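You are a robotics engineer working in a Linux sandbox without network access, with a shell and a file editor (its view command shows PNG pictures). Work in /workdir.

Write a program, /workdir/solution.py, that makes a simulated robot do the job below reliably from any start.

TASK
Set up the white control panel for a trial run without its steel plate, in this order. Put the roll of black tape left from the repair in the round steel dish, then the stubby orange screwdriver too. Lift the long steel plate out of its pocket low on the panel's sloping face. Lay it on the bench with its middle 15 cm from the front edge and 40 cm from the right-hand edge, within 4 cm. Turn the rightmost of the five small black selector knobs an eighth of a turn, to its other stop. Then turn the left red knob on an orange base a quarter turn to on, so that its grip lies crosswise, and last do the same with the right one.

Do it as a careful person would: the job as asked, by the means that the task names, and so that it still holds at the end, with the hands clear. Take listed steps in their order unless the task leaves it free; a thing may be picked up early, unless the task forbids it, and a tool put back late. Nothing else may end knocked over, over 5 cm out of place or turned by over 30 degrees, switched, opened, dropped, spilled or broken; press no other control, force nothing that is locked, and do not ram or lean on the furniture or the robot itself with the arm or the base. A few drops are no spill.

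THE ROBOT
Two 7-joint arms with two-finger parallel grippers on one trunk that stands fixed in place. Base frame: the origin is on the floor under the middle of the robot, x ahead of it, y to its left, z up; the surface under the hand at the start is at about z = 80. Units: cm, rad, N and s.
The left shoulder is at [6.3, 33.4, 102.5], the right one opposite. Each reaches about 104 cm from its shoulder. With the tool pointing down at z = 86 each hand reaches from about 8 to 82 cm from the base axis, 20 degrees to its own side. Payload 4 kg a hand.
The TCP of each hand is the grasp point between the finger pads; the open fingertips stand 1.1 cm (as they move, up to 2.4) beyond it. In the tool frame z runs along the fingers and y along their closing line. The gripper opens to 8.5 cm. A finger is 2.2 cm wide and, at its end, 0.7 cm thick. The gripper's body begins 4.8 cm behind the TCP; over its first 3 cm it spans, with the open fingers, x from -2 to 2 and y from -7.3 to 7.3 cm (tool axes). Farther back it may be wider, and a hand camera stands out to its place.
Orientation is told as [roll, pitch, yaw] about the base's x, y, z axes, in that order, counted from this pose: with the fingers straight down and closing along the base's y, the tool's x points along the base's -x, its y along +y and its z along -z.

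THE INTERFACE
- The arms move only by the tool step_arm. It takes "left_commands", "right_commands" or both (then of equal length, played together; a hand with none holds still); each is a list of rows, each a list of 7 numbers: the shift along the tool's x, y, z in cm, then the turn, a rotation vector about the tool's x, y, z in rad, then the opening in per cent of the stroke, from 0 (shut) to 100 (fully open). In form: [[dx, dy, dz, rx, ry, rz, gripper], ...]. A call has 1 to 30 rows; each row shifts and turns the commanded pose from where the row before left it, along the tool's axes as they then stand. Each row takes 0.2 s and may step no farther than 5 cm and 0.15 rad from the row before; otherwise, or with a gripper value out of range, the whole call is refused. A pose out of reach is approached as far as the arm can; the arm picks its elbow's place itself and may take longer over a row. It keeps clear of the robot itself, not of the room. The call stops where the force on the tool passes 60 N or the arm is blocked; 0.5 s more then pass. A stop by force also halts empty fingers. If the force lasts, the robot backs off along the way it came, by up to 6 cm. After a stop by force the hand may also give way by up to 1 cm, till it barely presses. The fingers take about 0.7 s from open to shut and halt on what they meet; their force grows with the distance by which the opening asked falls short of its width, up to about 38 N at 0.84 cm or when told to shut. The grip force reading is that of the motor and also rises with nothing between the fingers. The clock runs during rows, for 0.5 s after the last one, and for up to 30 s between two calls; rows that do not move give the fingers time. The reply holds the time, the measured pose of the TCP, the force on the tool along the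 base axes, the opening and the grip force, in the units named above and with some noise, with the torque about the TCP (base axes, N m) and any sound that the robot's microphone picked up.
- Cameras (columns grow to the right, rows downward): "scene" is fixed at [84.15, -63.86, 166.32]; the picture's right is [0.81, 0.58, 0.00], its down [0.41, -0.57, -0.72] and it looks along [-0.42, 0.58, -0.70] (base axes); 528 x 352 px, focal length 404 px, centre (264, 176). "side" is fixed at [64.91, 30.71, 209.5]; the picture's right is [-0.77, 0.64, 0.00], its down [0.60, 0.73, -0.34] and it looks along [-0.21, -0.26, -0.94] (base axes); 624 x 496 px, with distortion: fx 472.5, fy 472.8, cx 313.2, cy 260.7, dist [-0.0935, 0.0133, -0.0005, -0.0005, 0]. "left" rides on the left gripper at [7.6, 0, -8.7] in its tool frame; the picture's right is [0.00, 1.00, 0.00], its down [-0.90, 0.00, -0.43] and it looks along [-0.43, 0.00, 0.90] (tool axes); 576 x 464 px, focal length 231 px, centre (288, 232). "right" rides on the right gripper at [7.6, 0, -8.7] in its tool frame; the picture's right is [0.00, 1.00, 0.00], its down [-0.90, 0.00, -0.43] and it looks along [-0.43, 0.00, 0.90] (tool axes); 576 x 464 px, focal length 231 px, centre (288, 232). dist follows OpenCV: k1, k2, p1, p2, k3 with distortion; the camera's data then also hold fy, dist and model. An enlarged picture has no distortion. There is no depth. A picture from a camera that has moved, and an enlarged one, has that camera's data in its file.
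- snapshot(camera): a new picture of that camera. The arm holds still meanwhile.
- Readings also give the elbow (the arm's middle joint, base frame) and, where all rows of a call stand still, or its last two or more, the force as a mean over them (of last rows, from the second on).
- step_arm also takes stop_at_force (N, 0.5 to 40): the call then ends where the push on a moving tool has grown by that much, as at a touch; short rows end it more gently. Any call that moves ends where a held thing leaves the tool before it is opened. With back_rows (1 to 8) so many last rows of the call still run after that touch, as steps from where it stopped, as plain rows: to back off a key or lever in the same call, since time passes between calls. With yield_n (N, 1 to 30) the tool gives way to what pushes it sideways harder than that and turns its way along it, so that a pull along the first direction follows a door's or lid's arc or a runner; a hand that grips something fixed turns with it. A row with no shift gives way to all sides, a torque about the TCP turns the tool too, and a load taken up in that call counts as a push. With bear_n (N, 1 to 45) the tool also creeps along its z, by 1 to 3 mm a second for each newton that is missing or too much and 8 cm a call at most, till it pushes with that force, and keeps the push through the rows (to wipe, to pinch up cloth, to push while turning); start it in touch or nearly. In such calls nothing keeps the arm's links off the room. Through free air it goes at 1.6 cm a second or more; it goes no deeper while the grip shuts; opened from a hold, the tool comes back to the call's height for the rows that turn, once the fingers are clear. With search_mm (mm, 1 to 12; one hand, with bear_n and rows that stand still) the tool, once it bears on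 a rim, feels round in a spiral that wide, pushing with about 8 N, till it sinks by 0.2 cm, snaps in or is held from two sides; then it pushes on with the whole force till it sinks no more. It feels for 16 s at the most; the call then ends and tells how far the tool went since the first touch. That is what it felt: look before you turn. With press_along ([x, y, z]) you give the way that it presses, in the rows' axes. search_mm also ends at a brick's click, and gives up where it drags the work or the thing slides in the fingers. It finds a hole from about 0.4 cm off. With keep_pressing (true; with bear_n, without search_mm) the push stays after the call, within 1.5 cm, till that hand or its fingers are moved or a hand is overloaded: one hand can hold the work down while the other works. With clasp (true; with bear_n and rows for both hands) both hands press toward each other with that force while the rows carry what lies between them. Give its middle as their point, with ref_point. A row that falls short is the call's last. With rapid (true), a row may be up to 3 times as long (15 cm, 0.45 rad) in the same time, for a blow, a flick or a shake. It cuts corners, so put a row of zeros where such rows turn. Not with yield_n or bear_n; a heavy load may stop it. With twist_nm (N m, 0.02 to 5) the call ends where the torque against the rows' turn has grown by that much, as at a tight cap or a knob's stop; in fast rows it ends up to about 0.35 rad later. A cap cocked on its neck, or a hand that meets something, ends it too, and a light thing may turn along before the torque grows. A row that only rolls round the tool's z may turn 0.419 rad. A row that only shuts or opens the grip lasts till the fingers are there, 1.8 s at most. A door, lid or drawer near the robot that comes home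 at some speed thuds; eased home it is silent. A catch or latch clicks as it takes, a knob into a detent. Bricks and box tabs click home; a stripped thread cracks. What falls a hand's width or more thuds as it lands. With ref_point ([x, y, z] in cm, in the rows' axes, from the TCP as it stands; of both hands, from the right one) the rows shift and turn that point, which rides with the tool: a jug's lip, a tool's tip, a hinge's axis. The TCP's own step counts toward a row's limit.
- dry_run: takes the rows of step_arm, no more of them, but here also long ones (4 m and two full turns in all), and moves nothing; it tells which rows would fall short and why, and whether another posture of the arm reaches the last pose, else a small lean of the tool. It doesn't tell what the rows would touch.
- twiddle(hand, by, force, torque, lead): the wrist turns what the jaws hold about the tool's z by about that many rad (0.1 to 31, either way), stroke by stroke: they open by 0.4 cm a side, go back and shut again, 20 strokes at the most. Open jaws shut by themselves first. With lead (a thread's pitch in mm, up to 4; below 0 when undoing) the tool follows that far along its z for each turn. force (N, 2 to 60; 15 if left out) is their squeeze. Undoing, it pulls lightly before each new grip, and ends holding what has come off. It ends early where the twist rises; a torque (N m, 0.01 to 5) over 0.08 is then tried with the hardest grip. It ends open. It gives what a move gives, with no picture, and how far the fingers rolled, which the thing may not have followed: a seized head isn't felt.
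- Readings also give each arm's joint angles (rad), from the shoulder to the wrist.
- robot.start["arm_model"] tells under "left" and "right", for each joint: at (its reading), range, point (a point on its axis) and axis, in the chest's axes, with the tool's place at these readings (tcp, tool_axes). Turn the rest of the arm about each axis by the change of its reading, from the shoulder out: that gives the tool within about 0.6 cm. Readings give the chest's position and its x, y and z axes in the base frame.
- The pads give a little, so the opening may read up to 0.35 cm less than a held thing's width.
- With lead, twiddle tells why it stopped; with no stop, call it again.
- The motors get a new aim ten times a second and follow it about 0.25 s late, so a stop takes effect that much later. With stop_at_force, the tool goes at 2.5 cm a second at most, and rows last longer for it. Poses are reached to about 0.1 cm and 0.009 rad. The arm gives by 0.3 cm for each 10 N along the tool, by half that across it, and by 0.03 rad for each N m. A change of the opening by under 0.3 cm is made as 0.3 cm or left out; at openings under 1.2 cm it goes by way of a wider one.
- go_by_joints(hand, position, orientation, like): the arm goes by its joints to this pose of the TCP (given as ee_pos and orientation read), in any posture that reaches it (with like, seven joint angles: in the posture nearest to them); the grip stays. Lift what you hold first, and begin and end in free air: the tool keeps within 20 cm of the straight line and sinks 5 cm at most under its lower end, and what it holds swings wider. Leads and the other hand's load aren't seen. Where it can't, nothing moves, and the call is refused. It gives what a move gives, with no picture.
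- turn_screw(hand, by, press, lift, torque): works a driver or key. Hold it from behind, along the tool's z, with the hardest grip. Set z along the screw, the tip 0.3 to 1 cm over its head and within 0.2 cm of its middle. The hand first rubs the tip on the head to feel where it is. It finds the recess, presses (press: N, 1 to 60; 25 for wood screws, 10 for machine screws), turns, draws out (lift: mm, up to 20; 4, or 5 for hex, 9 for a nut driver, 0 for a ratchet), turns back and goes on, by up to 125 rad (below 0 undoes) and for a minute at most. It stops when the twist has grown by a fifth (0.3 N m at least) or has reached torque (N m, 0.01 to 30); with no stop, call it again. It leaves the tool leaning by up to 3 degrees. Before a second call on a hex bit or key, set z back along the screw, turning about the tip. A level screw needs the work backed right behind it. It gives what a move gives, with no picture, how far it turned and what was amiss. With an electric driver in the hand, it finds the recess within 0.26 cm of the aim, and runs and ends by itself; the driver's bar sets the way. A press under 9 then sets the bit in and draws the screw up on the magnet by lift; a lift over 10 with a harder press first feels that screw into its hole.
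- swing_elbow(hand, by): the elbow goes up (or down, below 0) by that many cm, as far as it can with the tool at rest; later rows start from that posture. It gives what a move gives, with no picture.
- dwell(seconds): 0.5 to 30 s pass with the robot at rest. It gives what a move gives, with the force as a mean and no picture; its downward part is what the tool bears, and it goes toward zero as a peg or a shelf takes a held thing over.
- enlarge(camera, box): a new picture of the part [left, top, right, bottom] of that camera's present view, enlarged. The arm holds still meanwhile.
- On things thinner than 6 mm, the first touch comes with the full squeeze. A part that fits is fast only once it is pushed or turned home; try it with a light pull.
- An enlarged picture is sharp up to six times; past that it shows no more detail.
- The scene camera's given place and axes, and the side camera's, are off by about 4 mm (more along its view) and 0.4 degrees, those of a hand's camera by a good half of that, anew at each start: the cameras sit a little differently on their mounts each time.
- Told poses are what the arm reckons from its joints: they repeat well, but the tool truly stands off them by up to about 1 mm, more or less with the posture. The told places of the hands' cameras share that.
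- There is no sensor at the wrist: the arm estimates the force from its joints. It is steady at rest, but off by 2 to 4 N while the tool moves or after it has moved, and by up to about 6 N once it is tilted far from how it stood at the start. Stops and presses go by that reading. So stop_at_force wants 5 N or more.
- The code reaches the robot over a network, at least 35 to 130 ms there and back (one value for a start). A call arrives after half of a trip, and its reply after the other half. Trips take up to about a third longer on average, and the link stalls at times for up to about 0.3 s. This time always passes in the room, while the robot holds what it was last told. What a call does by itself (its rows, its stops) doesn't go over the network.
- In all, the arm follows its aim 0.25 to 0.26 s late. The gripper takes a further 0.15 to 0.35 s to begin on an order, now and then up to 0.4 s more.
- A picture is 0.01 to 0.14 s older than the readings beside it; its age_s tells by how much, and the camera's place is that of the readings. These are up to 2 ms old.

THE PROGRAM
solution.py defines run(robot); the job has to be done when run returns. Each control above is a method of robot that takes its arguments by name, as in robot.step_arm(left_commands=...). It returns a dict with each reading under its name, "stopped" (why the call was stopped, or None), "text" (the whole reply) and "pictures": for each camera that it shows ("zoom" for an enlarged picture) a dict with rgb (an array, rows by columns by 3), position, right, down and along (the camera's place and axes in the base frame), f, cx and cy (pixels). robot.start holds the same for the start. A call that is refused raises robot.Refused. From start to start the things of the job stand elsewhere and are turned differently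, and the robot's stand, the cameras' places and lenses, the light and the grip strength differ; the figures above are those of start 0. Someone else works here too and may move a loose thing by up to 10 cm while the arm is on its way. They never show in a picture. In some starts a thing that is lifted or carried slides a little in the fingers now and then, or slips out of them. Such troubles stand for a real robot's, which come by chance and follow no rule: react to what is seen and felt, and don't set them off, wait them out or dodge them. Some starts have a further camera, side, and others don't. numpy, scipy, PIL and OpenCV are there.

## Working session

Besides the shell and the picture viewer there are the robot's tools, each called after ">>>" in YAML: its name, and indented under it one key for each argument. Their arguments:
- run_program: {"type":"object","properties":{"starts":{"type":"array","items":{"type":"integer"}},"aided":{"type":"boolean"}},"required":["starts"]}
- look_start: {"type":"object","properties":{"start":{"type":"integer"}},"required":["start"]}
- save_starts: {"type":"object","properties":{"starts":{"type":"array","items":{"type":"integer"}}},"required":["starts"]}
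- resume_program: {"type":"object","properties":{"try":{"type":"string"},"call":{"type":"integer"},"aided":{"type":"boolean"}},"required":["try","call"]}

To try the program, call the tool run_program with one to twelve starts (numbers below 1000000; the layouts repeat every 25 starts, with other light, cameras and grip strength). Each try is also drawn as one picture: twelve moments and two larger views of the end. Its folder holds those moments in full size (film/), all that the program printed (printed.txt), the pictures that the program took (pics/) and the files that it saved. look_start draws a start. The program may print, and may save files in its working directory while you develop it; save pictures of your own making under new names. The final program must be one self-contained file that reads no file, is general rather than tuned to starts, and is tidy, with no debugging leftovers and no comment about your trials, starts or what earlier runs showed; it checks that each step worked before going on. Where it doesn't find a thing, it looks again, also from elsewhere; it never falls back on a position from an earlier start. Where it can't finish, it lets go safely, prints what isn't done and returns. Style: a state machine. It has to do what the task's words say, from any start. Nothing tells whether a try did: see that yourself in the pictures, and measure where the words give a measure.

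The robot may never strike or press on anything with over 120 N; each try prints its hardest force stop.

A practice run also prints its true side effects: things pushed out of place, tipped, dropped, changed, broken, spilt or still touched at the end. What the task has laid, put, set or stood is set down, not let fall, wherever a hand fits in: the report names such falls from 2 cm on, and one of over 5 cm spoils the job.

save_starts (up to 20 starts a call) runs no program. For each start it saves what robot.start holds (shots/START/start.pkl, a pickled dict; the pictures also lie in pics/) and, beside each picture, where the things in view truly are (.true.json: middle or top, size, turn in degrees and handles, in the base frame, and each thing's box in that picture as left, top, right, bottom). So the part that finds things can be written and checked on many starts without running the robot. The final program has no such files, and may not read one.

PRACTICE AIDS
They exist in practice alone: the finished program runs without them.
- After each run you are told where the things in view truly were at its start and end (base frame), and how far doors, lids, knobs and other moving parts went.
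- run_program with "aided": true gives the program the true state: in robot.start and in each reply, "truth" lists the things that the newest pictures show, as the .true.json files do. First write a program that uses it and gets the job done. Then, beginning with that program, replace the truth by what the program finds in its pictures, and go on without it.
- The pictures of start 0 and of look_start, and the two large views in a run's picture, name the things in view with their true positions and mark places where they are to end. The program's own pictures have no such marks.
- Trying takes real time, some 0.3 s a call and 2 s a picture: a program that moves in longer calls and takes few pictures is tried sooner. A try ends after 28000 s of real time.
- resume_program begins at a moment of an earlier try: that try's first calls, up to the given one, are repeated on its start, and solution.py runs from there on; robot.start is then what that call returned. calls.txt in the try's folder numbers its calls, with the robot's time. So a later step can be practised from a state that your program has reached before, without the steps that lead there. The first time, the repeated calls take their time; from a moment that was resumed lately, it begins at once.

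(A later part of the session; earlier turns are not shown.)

>>> run_program:
  starts: [0]

```text
start 0: the program ran to its end; ended at 304 s after 178 calls; force stops 0; side effects: nut dish was pushed out of place; picture: runs/006_start0/film.png
truly, at the start (base frame, cm): insulating tape middle [16.2, 22.2, 80.9], turned -2.0 degrees; steel parts dish middle [27.5, -29.3, 82.1], turned 139.0 degrees; stubby screwdriver middle [31.3, 9.3, 81.6], turned 174.0 degrees; steel armature plate middle [63.6, -15.1, 92.0], turned -90.0 degrees; bench front strip top [27.0, 12.0, 80.0], turned -90.0 degrees; fifth selector knob middle [75.0, -23.2, 105.3], turned to 0.0 degrees (shut 0.0, open 45.0); left isolator knob middle [69.0, -14.3, 100.6], turned to 0.0 degrees (shut 0.0, open 90.0); right isolator knob middle [69.1, -22.6, 100.6], turned to 0.0 degrees (shut 0.0, open 90.0); first selector knob middle [75.0, 3.6, 105.3], turned to 0.0 degrees (shut 0.0, open 45.0); mains lead middle [46.9, 11.6, 80.5]; second selector knob middle [75.0, -3.1, 105.3], turned to 0.0 degrees (shut 0.0, open 45.0); third selector knob middle [75.0, -9.8, 105.3], turned to 0.0 degrees (shut 0.0, open 45.0); mains lead connector middle [42.8, 24.4, 81.0], turned 0.0 degrees; first breaker switch middle [80.2, 4.4, 109.5], turned to -0.0 degrees (shut 0.0, open 76.0); second breaker switch middle [80.2, 2.6, 109.5], turned to -0.0 degrees (shut 0.0, open 76.0); third breaker switch middle [80.2, 0.8, 109.5], turned to -0.0 degrees (shut 0.0, open 76.0)
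truly, at the end (base frame, cm): insulating tape middle [28.6, -44.5, 82.3], turned -86.0 degrees; steel parts dish middle [26.1, -43.0, 82.1], turned -171.0 degrees; stubby screwdriver middle [26.9, -43.9, 84.9], turned -179.0 degrees; steel armature plate middle [30.0, -4.2, 80.5], turned -90.0 degrees; bench front strip top [27.0, 12.0, 80.0], turned -90.0 degrees; fifth selector knob middle [75.0, -23.2, 105.3], turned to 45.0 degrees (shut 0.0, open 45.0); left isolator knob middle [69.0, -14.3, 100.5], turned to 90.0 degrees (shut 0.0, open 90.0); right isolator knob middle [69.1, -22.6, 100.6], turned to 90.0 degrees (shut 0.0, open 90.0); fourth selector knob middle [75.0, -16.5, 105.3], turned to 0.0 degrees (shut 0.0, open 45.0); third selector knob middle [75.0, -9.8, 105.3], turned to 0.0 degrees (shut 0.0, open 45.0); earth leakage switch middle [80.2, -17.5, 109.5], turned to -0.0 degrees (shut 0.0, open 76.0); twelfth breaker switch middle [80.2, -15.4, 109.5], turned to -0.0 degrees (shut 0.0, open 76.0); eleventh breaker switch middle [80.2, -13.6, 109.5], turned to -0.0 degrees (shut 0.0, open 76.0); tenth breaker switch middle [80.2, -11.8, 109.5], turned to -0.0 degrees (shut 0.0, open 76.0); second selector knob middle [75.0, -3.1, 105.3], turned to 0.0 degrees (shut 0.0, open 45.0); ninth breaker switch middle [80.2, -10.0, 109.5], turned to -0.0 degrees (shut 0.0, open 76.0)
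truly, parts that move: fifth selector knob turns from 0 (shut) to 45 (open) degrees: 0 at the start, -0.3 to 45 on the way, 45 at the end; left isolator knob turns from 0 (shut) to 90 (open) degrees: 0 at the start, 0 to 90 on the way, 90 at the end; right isolator knob turns from 0 (shut) to 90 (open) degrees: 0 at the start, 0 to 90 on the way, 90 at the end; first selector knob turns from 0 (shut) to 45 (open) degrees: 0 at the start, 0 to 0 on the way, 0 at the end; second selector knob turns from 0 (shut) to 45 (open) degrees: 0 at the start, 0 to 0 on the way, 0 at the end; third selector knob turns from 0 (shut) to 45 (open) degrees: 0 at the start, 0 to 0 on the way, 0 at the end; first breaker switch turns from 0 (shut) to 76 (open) degrees: -0 at the start, -0 to -0 on the way, -0 at the end; second breaker switch turns from 0 (shut) to 76 (open) degrees: -0 at the start, -0 to -0 on the way, -0 at the end
   0.0 s  survey
   0.0 s  pick tape
  26.9 s  stow tape
   room [0.8, np.float64(0.78), 0.8, np.float64(0.75)]
   set down at 1.3
  41.5 s  check tape
  52.8 s  pick screwdriver
          setback: the right arm fell short of its pose
  57.3 s  check screwdriver
  67.6 s  pick screwdriver
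          setback: the right arm fell short of its pose
  73.7 s  check screwdriver
  83.2 s  pick screwdriver
  94.9 s  stow screwdriver
   room [0.8, 0.8, 0.8, 0.8]
   room [0.8, 0.8, 0.8, 0.8]
   room [0.8, 0.8, 0.8, 0.8]
   set down at -0.13
 133.4 s  check screwdriver
 141.0 s  pick screwdriver
 153.3 s  stow screwdriver
   room [0.8, 0.8, 0.8, 0.8]
   room [0.8, 0.8, 0.8, 0.8]
   set down at 3.14
 180.6 s  check screwdriver
 182.3 s  find panel
   panel 15 [ 70.73 -18.3   98.8 ] 0.0014 [ 3.580e-02 -2.152e-01 -9.100e-02  1.000e-03  1.900e-03  2.000e-04] 0.032
 205.2 s  lift plate
   face at 0.24
 220.1 s  lay plate
   plate down at 0.0
 237.3 s  check plate
   plate [29.92 -4.07 80.  ] 0.66 0.35
 239.1 s  turn selector
   knob [ 0.12 -0.03 -0.  ] 0.0 1.47
   gap 0.85 [-1.9, -2.2, -1.2]
   heard click [-1.8, -4.4, -0.5] [-0.11, 0.36, 0.75]
   knob [-0.04 -0.12  0.  ] 45.0 1.33
 267.3 s  turn left knob
   knob [ 0.06 -0.01 -0.4 ] -0.3 0.82
   gap 1.4 [-1.8, -3.2, -0.4]
   heard click [-4.2, -4.8, 0.2] [-0.25, -0.1, 0.79]
   knob [-0.15 -0.08 -0.4 ] 91.1 0.69
 283.9 s  turn right knob
   knob [ 0.09 -0.02 -0.4 ] -0.3 0.81
   gap 1.37 [-1.1, -1.1, 0.2]
   heard click [-3.8, -5.4, 0.0] [-0.03, -0.07, 1.08]
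   knob [-0.14 -0.06 -0.4 ] 90.8 0.69
 301.2 s  review
The job is done.
```

```bash
cd /workdir && ls dev runs && wc -l dev/p_*.py && cat dev/p_head.py dev/p_arm.py
```

```text
dev:
build.sh
common.py
geo.py
lib0.py
mont.py
p_arm.py
p_head.py
p_job.py
p_vision.py
summary.txt
t_pan.py
t_vis.py
tile.py

runs:
003_start0
004_start0
005_start0
006_start0
  198 dev/p_arm.py
   41 dev/p_head.py
  458 dev/p_job.py
  467 dev/p_vision.py
 1164 total
"""Set up the control panel for a trial run without its steel plate.

A state machine: survey the bench, put the tape and the screwdriver in the dish,
lay the plate on the bench, turn the selector and the two isolators, check it all.
Everything is found with the hand cameras. Lengths are in cm, angles in rad.
"""
import itertools

import cv2
import numpy as np
from scipy.optimize import least_squares, minimize
from scipy.spatial.transform import Rotation

X, Y, Z = np.eye(3)
BENCH_Z = 80.0

# Sizes of the things on the bench.
TAPE_RADIUS, TAPE_HEIGHT = 3.1, 1.9
TAPE_CORE = (1.65, 2.05)
DISH_RADIUS, DISH_FLOOR_RADIUS, DISH_HEIGHT, DISH_FLOOR = 7.35, 6.6, 4.2, 0.15
# The screwdriver is measured from its grip point towards the butt of its handle.
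DRIVER_AXIS_HEIGHT, DRIVER_TIP = 1.68, -7.3
DRIVER_PROFILE = np.array([[-3.0, 1.25], [-2.4, 1.38], [-1.7, 1.32], [-0.5, 1.62],
                           [1.2, 1.72], [1.9, 1.55], [2.35, 0.9], [2.5, 0.0]])
DRIVER_RUBBER = (-1.7, 1.7)
PLATE_LENGTH, PLATE_WIDTH, PLATE_THICKNESS = 18.0, 3.8, 1.1

# The panel, as (up, left) on its face from midway between the two red knobs, and heights over the face.
PANEL_SLOPE = np.radians(44)
LEFT_ISOLATOR, RIGHT_ISOLATOR = (0.0, 4.15), (0.0, -4.15)
SELECTORS = [(7.5, -4.75 + 6.7 * i) for i in range(5)]
POCKET = (-9.88, 3.35)
CUP_RADIUS, CUP_HEIGHT, BAR_HEIGHT, SELECTOR_HEIGHT, PLATE_PROUD = 2.8, 3.35, 3.75, 2.85, 1.85
POINTER = (0.05, 1.1)

# Where the plate is to lie: from the front edge and from the right-hand edge.
PLATE_GOAL, PLATE_TOLERANCE = (15.0, 40.0), 4.0

# The hand.
STROKE = 8.5
TOOL_DOWN = np.diag([-1.0, 1.0, -1.0])


# -------------------------------------------------------------------- arms

class Setback(Exception):
    """A step did not go as it should."""


def finger_reach(gap):
    """How far the fingertips stand beyond the TCP at this opening."""
    return np.sqrt(5.7 ** 2 - ((gap - 1.25) / 2) ** 2) - 3.3


def hand_points(gap):
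    """The corners of the fingers and of their links, in the tool frame."""
    outline = [(1.1, 0.0, 0.0), (1.1, 0.7, 0.0), (0.0, 0.0, 0.0), (0.8, 1.3, 0.4), (1.4, 3.3, 3.7), (1.9, 1.3, 3.7)]
    return np.array([(sx * half, sy * (gap / 2 + out), finger_reach(gap) - back)
                     for half, out, back in outline for sx in (-1, 1) for sy in (-1, 1)])


def swing_and_twist(start, end):
    """Split a change of orientation into a swing of the tool's z and a twist about it."""
    change = start.T @ end
    swing = unit(np.cross(Z, change[:, 2])) * np.arccos(np.clip(change[2, 2], -1, 1))
    return swing, Rotation.from_matrix(turn(swing, -1) @ change).as_rotvec()[2]


class Arm:
    """One arm. It keeps track of the commanded pose, from which every row goes on."""

    def __init__(self, robot, side, readings):
        self.robot, self.side, self.readings = robot, side, readings
        model = robot.start["arm_model"][side]
        chest, chest_axes = np.array(readings["chest position"]), np.array(readings["chest axes"]).T
        joints = np.array([model["point"][1], model["point"][3], model["point"][5], model["tcp"]])
        self.shoulder = chest + chest_axes @ joints[0]
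        self.upper, self.fore, self.hand = np.linalg.norm(np.diff(joints, axis=0), axis=1)
        self.elbow_limit, self.wrist_limit = model["range"][3][1] - 0.09, model["range"][5][1] - 0.12
        self.outward = 1 if side == "left" else -1
        self.aim = self.pose
        self.opening = min(self.gap, STROKE)
        self.mount = np.zeros(6)
        self.heard = ""

    @property
    def pose(self):
        return (np.array(self.readings[self.side + "_ee_pos"], float),
                Rotation.from_euler("xyz", self.readings[self.side + "_orientation"]).as_matrix() @ TOOL_DOWN)

    @property
    def gap(self):
        return self.readings[self.side + "_finger_gap"]

    def view(self, zoom=False):
        if zoom:
            rows, columns = self.robot.start["pictures"][self.side]["rgb"].shape[:2]
            box = [round(v) for v in (0.25 * columns, 0.15 * rows, 0.75 * columns, 0.65 * rows)]
            picture = self.robot.enlarge(camera=self.side, box=box)["pictures"]["zoom"]
        else:
            picture = self.robot.snapshot(camera=self.side)["pictures"][self.side]
        return View(picture, self.gap, self.mount)

    # -- planning

    def lean(self, position):
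        """The least tilt of the tool, away from the shoulder or towards it, that brings a place in reach."""
        radius, height = apart(position, self.shoulder), position[2] - self.shoulder[2]
        for tilt in sorted(np.radians(np.arange(-40, 41)), key=abs):
            wrist = np.array([radius + self.hand * np.sin(tilt), height + self.hand * np.cos(tilt)])
            bend = np.arccos(np.clip((wrist @ wrist - self.upper ** 2 - self.fore ** 2)
                                     / (2 * self.upper * self.fore), -1, 1))
            forearm = bearing(wrist) - np.arctan2(self.upper * np.sin(bend), self.fore + self.upper * np.cos(bend))
            if 0.4 < bend < self.elbow_limit and abs(forearm + np.pi / 2 + tilt) < self.wrist_limit:
                return tilt
        return np.radians(40)

    def upright(self, position, yaw, tilt=None):
        """A pose with the fingers down, leaning no more than it must."""
        hinge = np.cross(Z, heading(bearing(position - self.shoulder)))
        return position, turn(hinge, self.lean(position) if tilt is None else tilt) @ turn(Z, yaw) @ TOOL_DOWN

    def effort(self, pose):
        """How awkward a pose is to take up from the present one."""
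        swing, twist = swing_and_twist(self.aim[1], pose[1])
        camera_inward = -pose[1][:, 0] @ heading(bearing(pose[0] - self.shoulder))
        tilt = np.arccos(np.clip(-pose[1][2, 2], -1, 1))
        return 0.2 * abs(twist) + 4 * tilt + 4 * max(camera_inward - 0.75, 0)

    def path(self, start, end, pace, spin, arc=False, long_way=False):
        """Poses from start to end, along a line or in an arc round the shoulder."""
        swing, twist = swing_and_twist(start[1], end[1])
        if long_way:
            twist -= np.copysign(2 * np.pi, twist)
        angles = [bearing(p - self.shoulder) for p in (start[0], end[0])]
        radii = [apart(p, self.shoulder) for p in (start[0], end[0])]
        length = np.linalg.norm(end[0] - start[0]) * (1.25 if arc else 1)
        count = max(1, int(np.ceil(max(length / pace, np.hypot(np.linalg.norm(swing), twist) / spin))))
        poses = []
        for share in np.arange(1, count + 1) / count:
            position = start[0] + share * (end[0] - start[0])
            if arc:
                spoke = np.interp(share, (0, 1), radii) * heading(np.interp(share, (0, 1), angles))
                position[:2] = (self.shoulder + spoke)[:2]
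            poses.append((position, start[1] @ turn(swing, share) @ turn(Z, share * twist)))
        return poses

    def rows(self, poses):
        return [[*map(float, axes.T @ (target - position)),
                 *map(float, Rotation.from_matrix(axes.T @ target_axes).as_rotvec()),
                 float(100 * self.opening / STROKE)]
                for (position, axes), (target, target_axes) in zip([self.aim] + poses, poses)]

    def can_follow(self, poses, arc=True, long_way=False):
        """Whether the arm can go to the first pose and then straight through the others."""
        steps = self.path(self.aim, poses[0], 12, 0.6, arc, long_way)
        for start, end in zip(poses, poses[1:]):
            steps += self.path(start, end, 25, 0.9)
        try:
            reply = self.robot.dry_run(**{self.side + "_commands": self.rows(steps[:30])})
        except self.robot.Refused:
            return False
        return "fall short" not in reply["text"]

    # -- moving

    def play(self, poses, **options):
        """Go through the poses. Returns why the robot stopped on the way, or None."""
        while poses:
            batch, poses = poses[:30], poses[30:]
            reply = self.robot.step_arm(**{self.side + "_commands": self.rows(batch)}, **options)
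            self.readings.update(reply)
            self.heard += str(reply.get("heard", ""))
            self.aim = self.pose if reply["stopped"] else batch[-1]
            if reply["stopped"]:
                return reply["stopped"]
        return None

    def move(self, pose, pace=3.5, spin=0.14, arc=False, long_way=False):
        """Go to a pose through free air, and make up for what is then missing."""
        for _ in range(3):
            stopped = self.play(self.path(self.aim, pose, pace, spin, arc, long_way))
            if stopped:
                raise Setback(f"the {self.side} arm was {stopped}")
            position, axes = self.pose
            miss = np.linalg.norm(position - pose[0])
            skew = Rotation.from_matrix(axes.T @ pose[1]).magnitude()
            if miss < 0.3 and skew < 0.02:
                return
            self.aim, arc, long_way = self.pose, False, False
        if miss > 1.0 or skew > 0.08:
            raise Setback(f"the {self.side} arm fell short of its pose")

    def shift(self, offset, pace=1.5):
        self.move((self.aim[0] + offset, self.aim[1]), pace)

    def feel(self, pose, force=7, pace=0.25):
        """Creep to a pose. Returns whether something was touched on the way."""
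        return bool(self.play(self.path(self.aim, pose, pace, 0.03), stop_at_force=force))

    def set_fingers(self, opening):
        self.opening = opening
        self.play([self.aim])

    def travel(self, routes, pace=3.5, spin=0.14, arc=True):
        """Go to the first pose of the first route that the arm can follow to its end. Returns its index."""
        for index, poses in enumerate(itertools.islice(routes, 10)):
            for long_way in (False, True):
                if self.can_follow(poses, arc, long_way):
                    self.move(poses[0], pace, spin, arc, long_way)
                    return index
        raise Setback(f"the {self.side} arm finds no way there")

    def rise(self, height, pace=2.0):
        """Go straight up, to this height over the bench at least."""
        position, axes = self.aim
        if position[2] < BENCH_Z + height - 0.1:
            top = at_height(position, height)
            self.move(self.upright(top, bearing(np.cross(Z, axes[:, 1]))), pace)

    def rest_pose(self, angle):
        """A pose well above the bench, this far round from straight ahead to the arm's own side."""
        position = at_height(self.shoulder + 36 * heading(self.outward * angle), 30)
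        return position, self.outward * (angle + np.pi / 2)

    def park(self):
        position, yaw = self.rest_pose(1.05)
        if np.linalg.norm(self.aim[0] - position) > 1:
            self.rise(20)
            self.travel([self.upright(position, yaw + change)] for change in (0, np.pi / 2, -np.pi / 2, np.pi))

    def unwind(self):
        """Take up a plain, elbow-up posture in free air, with every joint far from its ends."""
        self.rise(25)
        position, yaw = self.rest_pose(0)
        reply = self.robot.go_by_joints(hand=self.side, position=position.tolist(), orientation=[0, 0, yaw],
                                        like=[0, 0, 0, 1.7, 0, 1.4, np.pi / 2])
        self.readings.update(reply)
        self.aim = self.pose
```

```bash
cd /workdir && cat dev/p_job.py
```

```text
# --------------------------------------------------------------------- job

class Loose:
    """A loose thing: how it is found and gripped, and where it was seen last."""

    def __init__(self, name, finder, width=0.0, opening=0.0, tip_height=0.0, body=None):
        self.name, self.finder = name, finder
        self.width, self.opening, self.tip_height, self.body = width, opening, tip_height, body
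        self.seen = None

    @property
    def grip_height(self):
        return self.tip_height + finger_reach(self.width)


def tape_body():
    """Points on the tape's lower rim, from the bench under its middle."""
    return np.array([TAPE_RADIUS * heading(a) for a in np.radians(np.arange(0, 360, 30))])


def driver_body():
    """Points on the screwdriver's outline, from the bench under its grip point, its butt along x."""
    outline = np.vstack([DRIVER_PROFILE, [(along, 0.3) for along in np.linspace(DRIVER_TIP, -4, 4)]])
    return np.array([(along, side * radius, DRIVER_AXIS_HEIGHT - 0.3) for along, radius in outline for side in (-1, 1)])


def dish_clearance(points, dish):
    """How far points are from the dish's wall."""
    radius, height = np.linalg.norm((points - dish)[..., :2], axis=-1), points[..., 2] - BENCH_Z
    wall = np.interp(height, (0, DISH_HEIGHT), (DISH_FLOOR_RADIUS, DISH_RADIUS - 0.3))
    return np.maximum.reduce([wall - radius, 2.5 * (height - DISH_HEIGHT), radius - DISH_RADIUS])


def tape_clearance(points, tape):
    return np.maximum(np.linalg.norm((points - tape)[..., :2], axis=-1) - TAPE_RADIUS,
                      points[..., 2] - BENCH_Z - TAPE_HEIGHT - DISH_FLOOR)


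class Job:
    """The state machine. Each state does one step, checks it and returns the next state."""

    HOVER, CARRY = 11.0, 5.6
    TRIES = 6

    def __init__(self, robot):
        self.robot = robot
        readings = dict(robot.start)
        self.left, self.right = Arm(robot, "left", readings), Arm(robot, "right", readings)
        self.arm = self.right
        self.tape = Loose("tape", find_tape, 2 * TAPE_RADIUS, STROKE, 0.6, tape_body())
        self.driver = Loose("screwdriver", find_driver, 3.3, 6.0, 0.7, driver_body())
        self.dish = Loose("dish", find_dish)
        self.plate = Loose("plate", find_plate, PLATE_WIDTH, 6.5, 0.25)
        self.bench = self.panel = self.held = None
        self.done = []
        # state: (what it does, where to go on after a setback, the part of the job that it serves)
        self.states = {
            "survey": (self.survey, "survey"),
            "pick tape": (lambda: self.pick(self.tape, "stow tape"), "check tape"),
            "stow tape": (lambda: self.stow(self.tape, "check tape"), "check tape"),
            "check tape": (lambda: self.check_stowed(self.tape, "pick screwdriver", "pick tape"), "check tape"),
            "pick screwdriver": (lambda: self.pick(self.driver, "stow screwdriver"), "check screwdriver"),
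            "stow screwdriver": (lambda: self.stow(self.driver, "check screwdriver"), "check screwdriver"),
            "check screwdriver": (lambda: self.check_stowed(self.driver, "find panel", "pick screwdriver"),
                                  "check screwdriver"),
            "find panel": (self.locate_panel, "find panel"),
            "lift plate": (self.lift_plate, "lift plate"),
            "lay plate": (self.lay_plate, "check plate"),
            "check plate": (self.check_plate, "check plate"),
            "fetch plate": (self.fetch_plate, "check plate"),
            "turn selector": (lambda: self.turn_knob(SELECTORS[0], False, "turn left knob"), "turn selector"),
            "turn left knob": (lambda: self.turn_knob(LEFT_ISOLATOR, True, "turn right knob"), "turn left knob"),
            "turn right knob": (lambda: self.turn_knob(RIGHT_ISOLATOR, True, "review"), "turn right knob"),
            "review": (self.review, "review"),
        }

    def run(self):
        state, visits = "survey", dict.fromkeys(self.states, 0)
        while state != "done":
            visits[state] += 1
            if visits[state] > self.TRIES:
                return self.give_up(state)
            print(f"{self.arm.readings['time']:6.1f} s  {state}")
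            step, fallback = self.states[state]
            try:
                state = step()
            except (Setback, self.robot.Refused) as trouble:
                print(f"          setback: {trouble}")
                self.recover()
                state = fallback
        print("The job is done.")

    def recover(self):
        pass

    def give_up(self, state):
        print("gave up in", state)

    # -- looking

    def use(self, arm):
        """Work with this arm, the other one out of the way."""
        (self.left if arm is self.right else self.right).park()
        self.arm = arm

    def look_down(self, point, height):
        """Take a picture with the hand's camera over a point of the bench."""
        arm = self.arm
        arm.rise(self.HOVER)
        poses = []
        for yaw in np.radians(np.arange(0, 360, 30)):
            poses.append(arm.upright(at_height(point + 4.5 * heading(yaw), height), yaw))
        arm.travel([pose] for pose in sorted(poses, key=arm.effort))
        return arm.view()

    def spot(self, thing, view, reach=14):
        """Look for a thing in a picture, round where it was seen last."""
        seen = thing.finder(view, self.bench, thing.seen.place, reach)
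        thing.seen = seen or thing.seen
        return seen is not None

    def search(self, thing):
        """Find a thing from close above: first where it was seen last, then all over the bench."""
        if thing.seen:
            view = self.look_down(thing.seen.place, 19)
            if self.spot(thing, view):
                return view
        stations = [self.bench.point(back, left) for back, left in ((14, 20), (14, 48), (28, 20), (28, 48), (20, 70))]
        if thing.seen:
            stations.sort(key=lambda station: apart(station, thing.seen.place))
        for station in stations:
            self.use(min(self.arm, self.right, self.left, key=lambda arm: abs(arm.lean(at_height(station, 30)))))
            seen = thing.finder(self.look_down(station, 30), self.bench, station, 32)
            if seen:
                thing.seen = seen
                view = self.look_down(seen.place, 19)
                if self.spot(thing, view, 5):
                    return view
        raise Setback(f"the {thing.name} is not to be seen")

    def survey(self):
        """Find the bench's corner and the things on the bench."""
        views = [arm.view() for arm in (self.right, self.left)]
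        self.bench = find_bench(views[0])
        for place in ((32, -22), (40, -35), (28, -8)):
            if self.bench is None:
                views.append(self.look_down(np.array([*place, BENCH_Z]), 38))
                self.bench = find_bench(views[-1])
        if self.bench is None:
            raise Setback("the bench's corner is not to be seen")
        for thing in (self.dish, self.tape, self.driver):
            sightings = [thing.finder(view, self.bench, self.bench.point(20, 42), 44) for view in views]
            thing.seen = max(filter(None, sightings), key=lambda seen: seen.score, default=None)
        for arm in (self.right, self.left):
            arm.set_fingers(STROKE) if arm.gap < STROKE - 0.3 else None
        for thing in (self.dish, self.tape, self.driver):
            if thing.seen is None:
                self.search(thing)
        return "pick tape"

    # -- tape and screwdriver

    def best_arm(self, *places):
        """The arm that gets to these places with the least tilt."""
        def strain(arm):
            return sum(abs(arm.lean(at_height(place, height))) for place in places for height in (2.5, self.HOVER))
        return min(self.arm, self.right, self.left, key=lambda arm: strain(arm) + 0.1 * (arm is not self.arm))

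    def grip_yaws(self, thing, view):
        """The ways to turn the hand for a grip, the best first: clear of the lead, the dish and the rest."""
        place = at_height(thing.seen.place, thing.grip_height)
        dark = ramp(-view.rgb.max(axis=2), -0.36, -0.26) * view.free

        def cost(yaw):
            pose = self.arm.upright(place, yaw)
            feet = np.vstack([patch(at_height(place, 0.6), heading(yaw), side * heading(yaw + np.pi / 2), (-1.8, 1.8),
                                    (thing.opening / 2 - 0.2, thing.opening / 2 + 2.2)) for side in (-1, 1)])
            clutter = np.mean(sample(dark, view.project(feet)) * self.bench.holds(feet, 0.7))
            room = dish_clearance(place + hand_points(thing.opening) @ pose[1].T, self.dish.seen.place).min()
            return self.arm.effort(pose) + 40 * clutter + 3 * max(1.0 - room, 0)

        if thing is self.tape:
            return sorted(np.radians(np.arange(0, 360, 15)), key=cost)
        return sorted([thing.seen.yaw, thing.seen.yaw + np.pi], key=cost)

    def grasp(self, thing, view):
        """Go down on a thing, looking again on the way in case it has moved, and lift it."""
        arm = self.arm
        arm.opening = thing.opening

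        def route(yaw):
            place = thing.seen.place
            return [arm.upright(at_height(place + 2.5 * heading(yaw), self.HOVER), yaw),
                    arm.upright(at_height(place, thing.grip_height + 4.2), yaw),
                    arm.upright(at_height(place, thing.grip_height), yaw)]

        yaws = self.grip_yaws(thing, view)
        yaw = yaws[arm.travel(map(route, yaws))]
        for stage in (0, 1):
            expected = thing.seen
            if not self.spot(thing, arm.view(), 4) or apart(thing.seen.place, expected.place) > 1.5:
                raise Setback(f"the {thing.name} is no longer where it was")
            if thing is not self.tape:
                yaw += wrap(thing.seen.yaw - yaw, np.pi)
            if stage == 0:
                arm.move(route(yaw)[1], 2.0)
                break
        grip = route(yaw)[2]
        if arm.feel(grip, pace=0.4) and arm.pose[0][2] > grip[0][2] + 0.4:
            raise Setback(f"the fingers met something over the {thing.name}")
        arm.set_fingers(0)
        if abs(arm.gap - thing.width) > 0.6:
            raise Setback(f"the fingers hold {arm.gap} cm, not the {thing.name}")
        position, axes = arm.pose
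        self.held = thing
        self.in_hand = (axes.T @ (thing.seen.place - position), axes.T @ turn(Z, thing.seen.yaw if thing is self.tape else yaw + round((thing.seen.yaw - yaw) / np.pi) * np.pi))
        arm.shift(self.CARRY * Z, 1.0)
        self.check_hold()

    def check_hold(self):
        if self.arm.gap < 0.6 * self.held.width:
            raise Setback(f"the {self.held.name} has slipped out of the fingers")

    def pick(self, thing, then):
        self.use(self.best_arm(thing.seen.place, self.dish.seen.place))
        view = self.search(thing)
        self.grasp(thing, view)
        return then

    def stow_poses(self, thing):
        """Poses that set the held thing on the dish's floor, the roomiest first."""
        arm, dish = self.arm, self.dish.seen.place
        body = self.in_hand[0] + thing.body @ self.in_hand[1].T
        points = np.vstack([body, hand_points(thing.width + 0.7)])
        yaws = np.radians(np.arange(0, 360, 15))
        if thing is self.tape:
            choices = [(dish + side * 2.5 * heading(yaw), yaw) for yaw in yaws for side in (-1, 1)]
        else:
            places = [p for p in patch(dish, X, Y, (-4.5, 4.5), (-4.5, 4.5), 0.35) if apart(p, dish) < 4.6]
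            choices = itertools.product(places, yaws)
        ranked = []
        for place, yaw in choices:
            pose = arm.upright(at_height(place, thing.grip_height + DISH_FLOOR), yaw, self.tilt_at(place, thing))
            world = pose[0] + points @ pose[1].T
            room = dish_clearance(world, dish).min()
            if thing is self.driver and apart(self.tape.seen.place, dish) < DISH_RADIUS:
                room = min(room, tape_clearance(world, self.tape.seen.place).min() + 0.2)
            ranked.append((min(room, 0.8), yaw, pose))
        best = {}
        for room, yaw, pose in sorted(ranked, key=lambda entry: entry[0]):
            best[yaw] = (room - 0.3 * arm.effort(pose), room, pose)
        order = sorted(best.values(), key=lambda entry: -entry[0])
        print("   room", [round(e[1], 2) for e in order[:4]])
        return [entry[2] for entry in order]

    def tilt_at(self, place, thing):
        key = (self.arm.side, round(apart(place, self.arm.shoulder) * 2))
        cache = self.__dict__.setdefault("_tilts", {})
        if key not in cache:
            cache[key] = self.arm.lean(at_height(place, 2.3))
        return cache[key]

    def stow(self, thing, then):
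        """Carry the held thing to the dish and set it down there."""
        arm = self.arm

        def route(pose):
            return [(pose[0] + self.CARRY * Z - 7 * unit(pose[1][:, 0] * [1, 1, 0]), pose[1]),
                    (pose[0] + self.CARRY * Z, pose[1]), pose]

        for _ in range(4):
            poses = self.stow_poses(thing)
            pose = poses[arm.travel(map(route, poses), 2.5, 0.12)]
            self.check_hold()
            planned = self.dish.seen.place
            view = arm.view()
            if not self.spot(self.dish, view):
                self.search(self.dish)
            if thing is self.driver:
                self.spot(self.tape, view, 3)
            moved = self.dish.seen.place - planned
            if np.linalg.norm(moved) < 1.0:
                break
            self.tape.seen.place = self.tape.seen.place + moved * (thing is self.driver)
        else:
            raise Setback("the dish does not stay put")
        pose = (pose[0] + moved, pose[1])
        arm.move(route(pose)[1], 2.0)
        self.check_hold()
        arm.move((pose[0] + 3.5 * Z, pose[1]), 1.0)
        arm.feel((pose[0] - 0.4 * Z, pose[1]))
        print("   set down at", round(arm.pose[0][2] - pose[0][2], 2))
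        arm.set_fingers(min(arm.gap + 0.8, STROKE))
        self.held = None
        thing.seen = Sighting(at_height(pose[0], 0), 0)
        arm.shift(self.CARRY * Z, 1.0)
        return then

    def in_dish(self, thing):
        seen, dish = thing.seen, self.dish.seen.place
        ends = [0] if thing is self.tape else [DRIVER_TIP, 2.0]
        return max(apart(seen.place + end * heading(seen.yaw), dish) for end in ends) < DISH_RADIUS

    def check_stowed(self, thing, then, again):
        self.arm.opening = STROKE
        view = self.search(thing)
        self.spot(self.dish, view)
        return then if self.in_dish(thing) else again

    # -- the plate

    def locate_panel(self):
        """Find the panel from afar, then fit it, and the camera's seat, to three close views."""
        arm = self.right
        self.use(arm)
        arm.rise(20)
        arm.opening = STROKE
        level, panel = Panel(np.zeros(3), self.bench.yaw), None
        for left in (28, 48, 12):
            place = at_height(self.bench.point(27, left), 34)
            arm.travel([(place, level.tool(roll))] for roll in np.radians([180, 135, 225, 90]))
            panel = find_panel(arm.view(), self.bench.yaw)
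            if panel:
                break
        else:
            raise Setback("the panel is not to be seen")
        marks, middle = [], panel.point((3.5, 1.0), 13.5)
        for roll in np.radians([270, 180, 90]):
            tool = panel.tool(roll)
            arm.travel([[(middle - 6.5 * tool[:, 0], tool)]])
            marks += panel_marks(arm.view(), panel)
        if len(marks) < 8:
            raise Setback("too few of the knobs can be made out")
        panel, mount, miss = fit_panel(panel, self.bench.yaw, marks)
        print("   panel", len(marks), panel.origin.round(2), round(panel.yaw, 4), mount.round(4), round(miss, 3))
        if miss > 0.15:
            raise Setback("the views of the panel do not agree")
        self.panel, arm.mount = panel, mount
        return "lift plate"

    def lift_plate(self):
        arm, panel = self.right, self.panel
        tool, opening = panel.tool(np.pi / 2), 3.4
        arm.opening = STROKE
        arm.travel([[(panel.point(POCKET, 19) - 4 * tool[:, 0], tool), (panel.point(POCKET, 2), tool)]])
        seen = find_pocketed_plate(arm.view(), panel)
        if seen is None:
            return "check plate"
        foot = seen.place - PLATE_PROUD * panel.out

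        def over(tip_height):
            return foot + (tip_height + finger_reach(opening)) * panel.out, tool

        arm.opening = opening
        arm.move(over(3.5), 2.5)
        touched = arm.feel(over(-0.9))
        height = (arm.pose[0] - over(0)[0]) @ panel.out
        print("   face at", round(height, 2))
        if not touched or height > 1.0:
            raise Setback("the fingers did not get down beside the plate")
        panel.origin = panel.origin + height * panel.out
        arm.mount[:3] -= height * (tool.T @ panel.out)[2] * np.array([0, 0.43, -0.9]) * -1
        arm.play(arm.path(arm.aim, over(height + 0.35), 0.5, 0.03))
        arm.set_fingers(0)
        if abs(arm.gap - PLATE_THICKNESS) > 0.35:
            raise Setback(f"the fingers hold {arm.gap} cm, not the plate")
        self.held = Loose("plate", find_plate, PLATE_THICKNESS)
        arm.play(arm.path(arm.aim, over(height + 3.0), 0.5, 0.03))
        arm.move(over(height + 8.2), 1.0)
        self.check_hold()
        return "lay plate"

    def lay_plate(self):
        """Set the plate's edge on the bench, leaning well over, and let it down flat on the lower finger."""
        arm, bench = self.right, self.bench
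        goal = bench.point(*PLATE_GOAL)
        away = bench.back
        tool = turn(np.cross(Z, away), np.radians(45)) @ turn(Z, bearing(away) - np.pi / 2) @ TOOL_DOWN
        rest = at_height(goal + 1.7 * away, 3.75)
        route = [(rest + 3.5 * Z, tool), (rest - 1.0 * Z, tool), (rest + 4 * away, tool)]
        clear = arm.aim[0] - 9 * bench.back - 4 * Z
        arm.move((clear, turn(self.panel.left, np.radians(25)) @ arm.aim[1]), 2.0, 0.1)
        arm.travel([route], 2.0, 0.1, arc=False)
        self.check_hold()
        arm.feel(route[1], force=10)
        print("   plate down at", round(arm.pose[0][2] - rest[2], 2))
        for opening in (1.7, 2.4, 3.1):
            arm.set_fingers(opening)
        self.held = None
        self.plate.seen = Sighting(goal, 0)
        arm.shift(3.5 * away + 0.35 * Z, 0.35)
        arm.shift(2 * away + 7 * Z)
        return "check plate"

    def check_plate(self):
        self.arm.opening = STROKE
        self.search(self.plate)
        miss = apart(self.plate.seen.place, self.bench.point(*PLATE_GOAL))
        print("   plate", self.plate.seen.place.round(2), round(self.plate.seen.score, 2), round(miss, 2))
        return "turn selector" if miss < PLATE_TOLERANCE - 1 else "fetch plate"

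    def fetch_plate(self):
        raise Setback("todo")

    # -- the knobs

    def turn_knob(self, spot, is_isolator, then):
        arm, panel = self.right, self.panel
        self.use(arm)
        finder, top, depth, opening, sweep = ((find_isolator, BAR_HEIGHT, 1.2, 2.4, np.pi / 2) if is_isolator else
                                              (find_selector, SELECTOR_HEIGHT, 1.1, 2.2, np.pi / 4))
        middle = panel.point(spot, top)

        def over(tip_height, angle):
            return middle + (tip_height + finger_reach(opening)) * panel.out, panel.tool(np.pi + angle)

        def inspect(angle):
            position, tool = over(5, angle)
            arm.travel([[(position - 4 * tool[:, 0], tool), over(-depth, angle), over(-depth, sweep)]])
            seen = finder(arm.view(zoom=True), panel, spot)
            if seen is None:
                raise Setback("the knob is not to be seen")
            print("   knob", (panel.axes.T @ (seen.place - middle)).round(2), round(np.degrees(seen.yaw), 1), round(seen.score, 2))
            return seen

        if (arm.aim[0] - panel.origin) @ panel.out > 20:
            arm.rise(20)
            arm.travel([[over(11, 0)]])
        arm.opening = opening
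        seen = inspect(0)
        if abs(seen.yaw - sweep) < 0.12:
            return then
        start = seen.yaw if abs(seen.yaw) > 0.12 else 0.0
        middle = seen.place + ((middle - seen.place) @ panel.out) * panel.out
        arm.move(over(1.0, start), 2.0)
        if arm.feel(over(-depth, start)):
            raise Setback("the fingers met the knob's top")
        arm.set_fingers(0)
        print("   gap", arm.gap, arm.readings["right_ft_force"])
        arm.heard = ""
        arm.play(arm.path(arm.aim, over(-depth, sweep + 0.025), 1, 0.08) + [over(-depth, sweep + 0.025)])
        print("   heard", arm.heard, arm.readings["right_ft_force"], arm.readings["right_torque"])
        arm.set_fingers(opening)
        arm.move(over(2.0, sweep), 0.8)
        seen = inspect(sweep)
        if abs(seen.yaw - sweep) > 0.12:
            raise Setback("the knob is not at its stop")
        return then

    def review(self):
        self.right.shift(10 * self.panel.out)
        return "done"


def run(robot):
    Job(robot).run()
```

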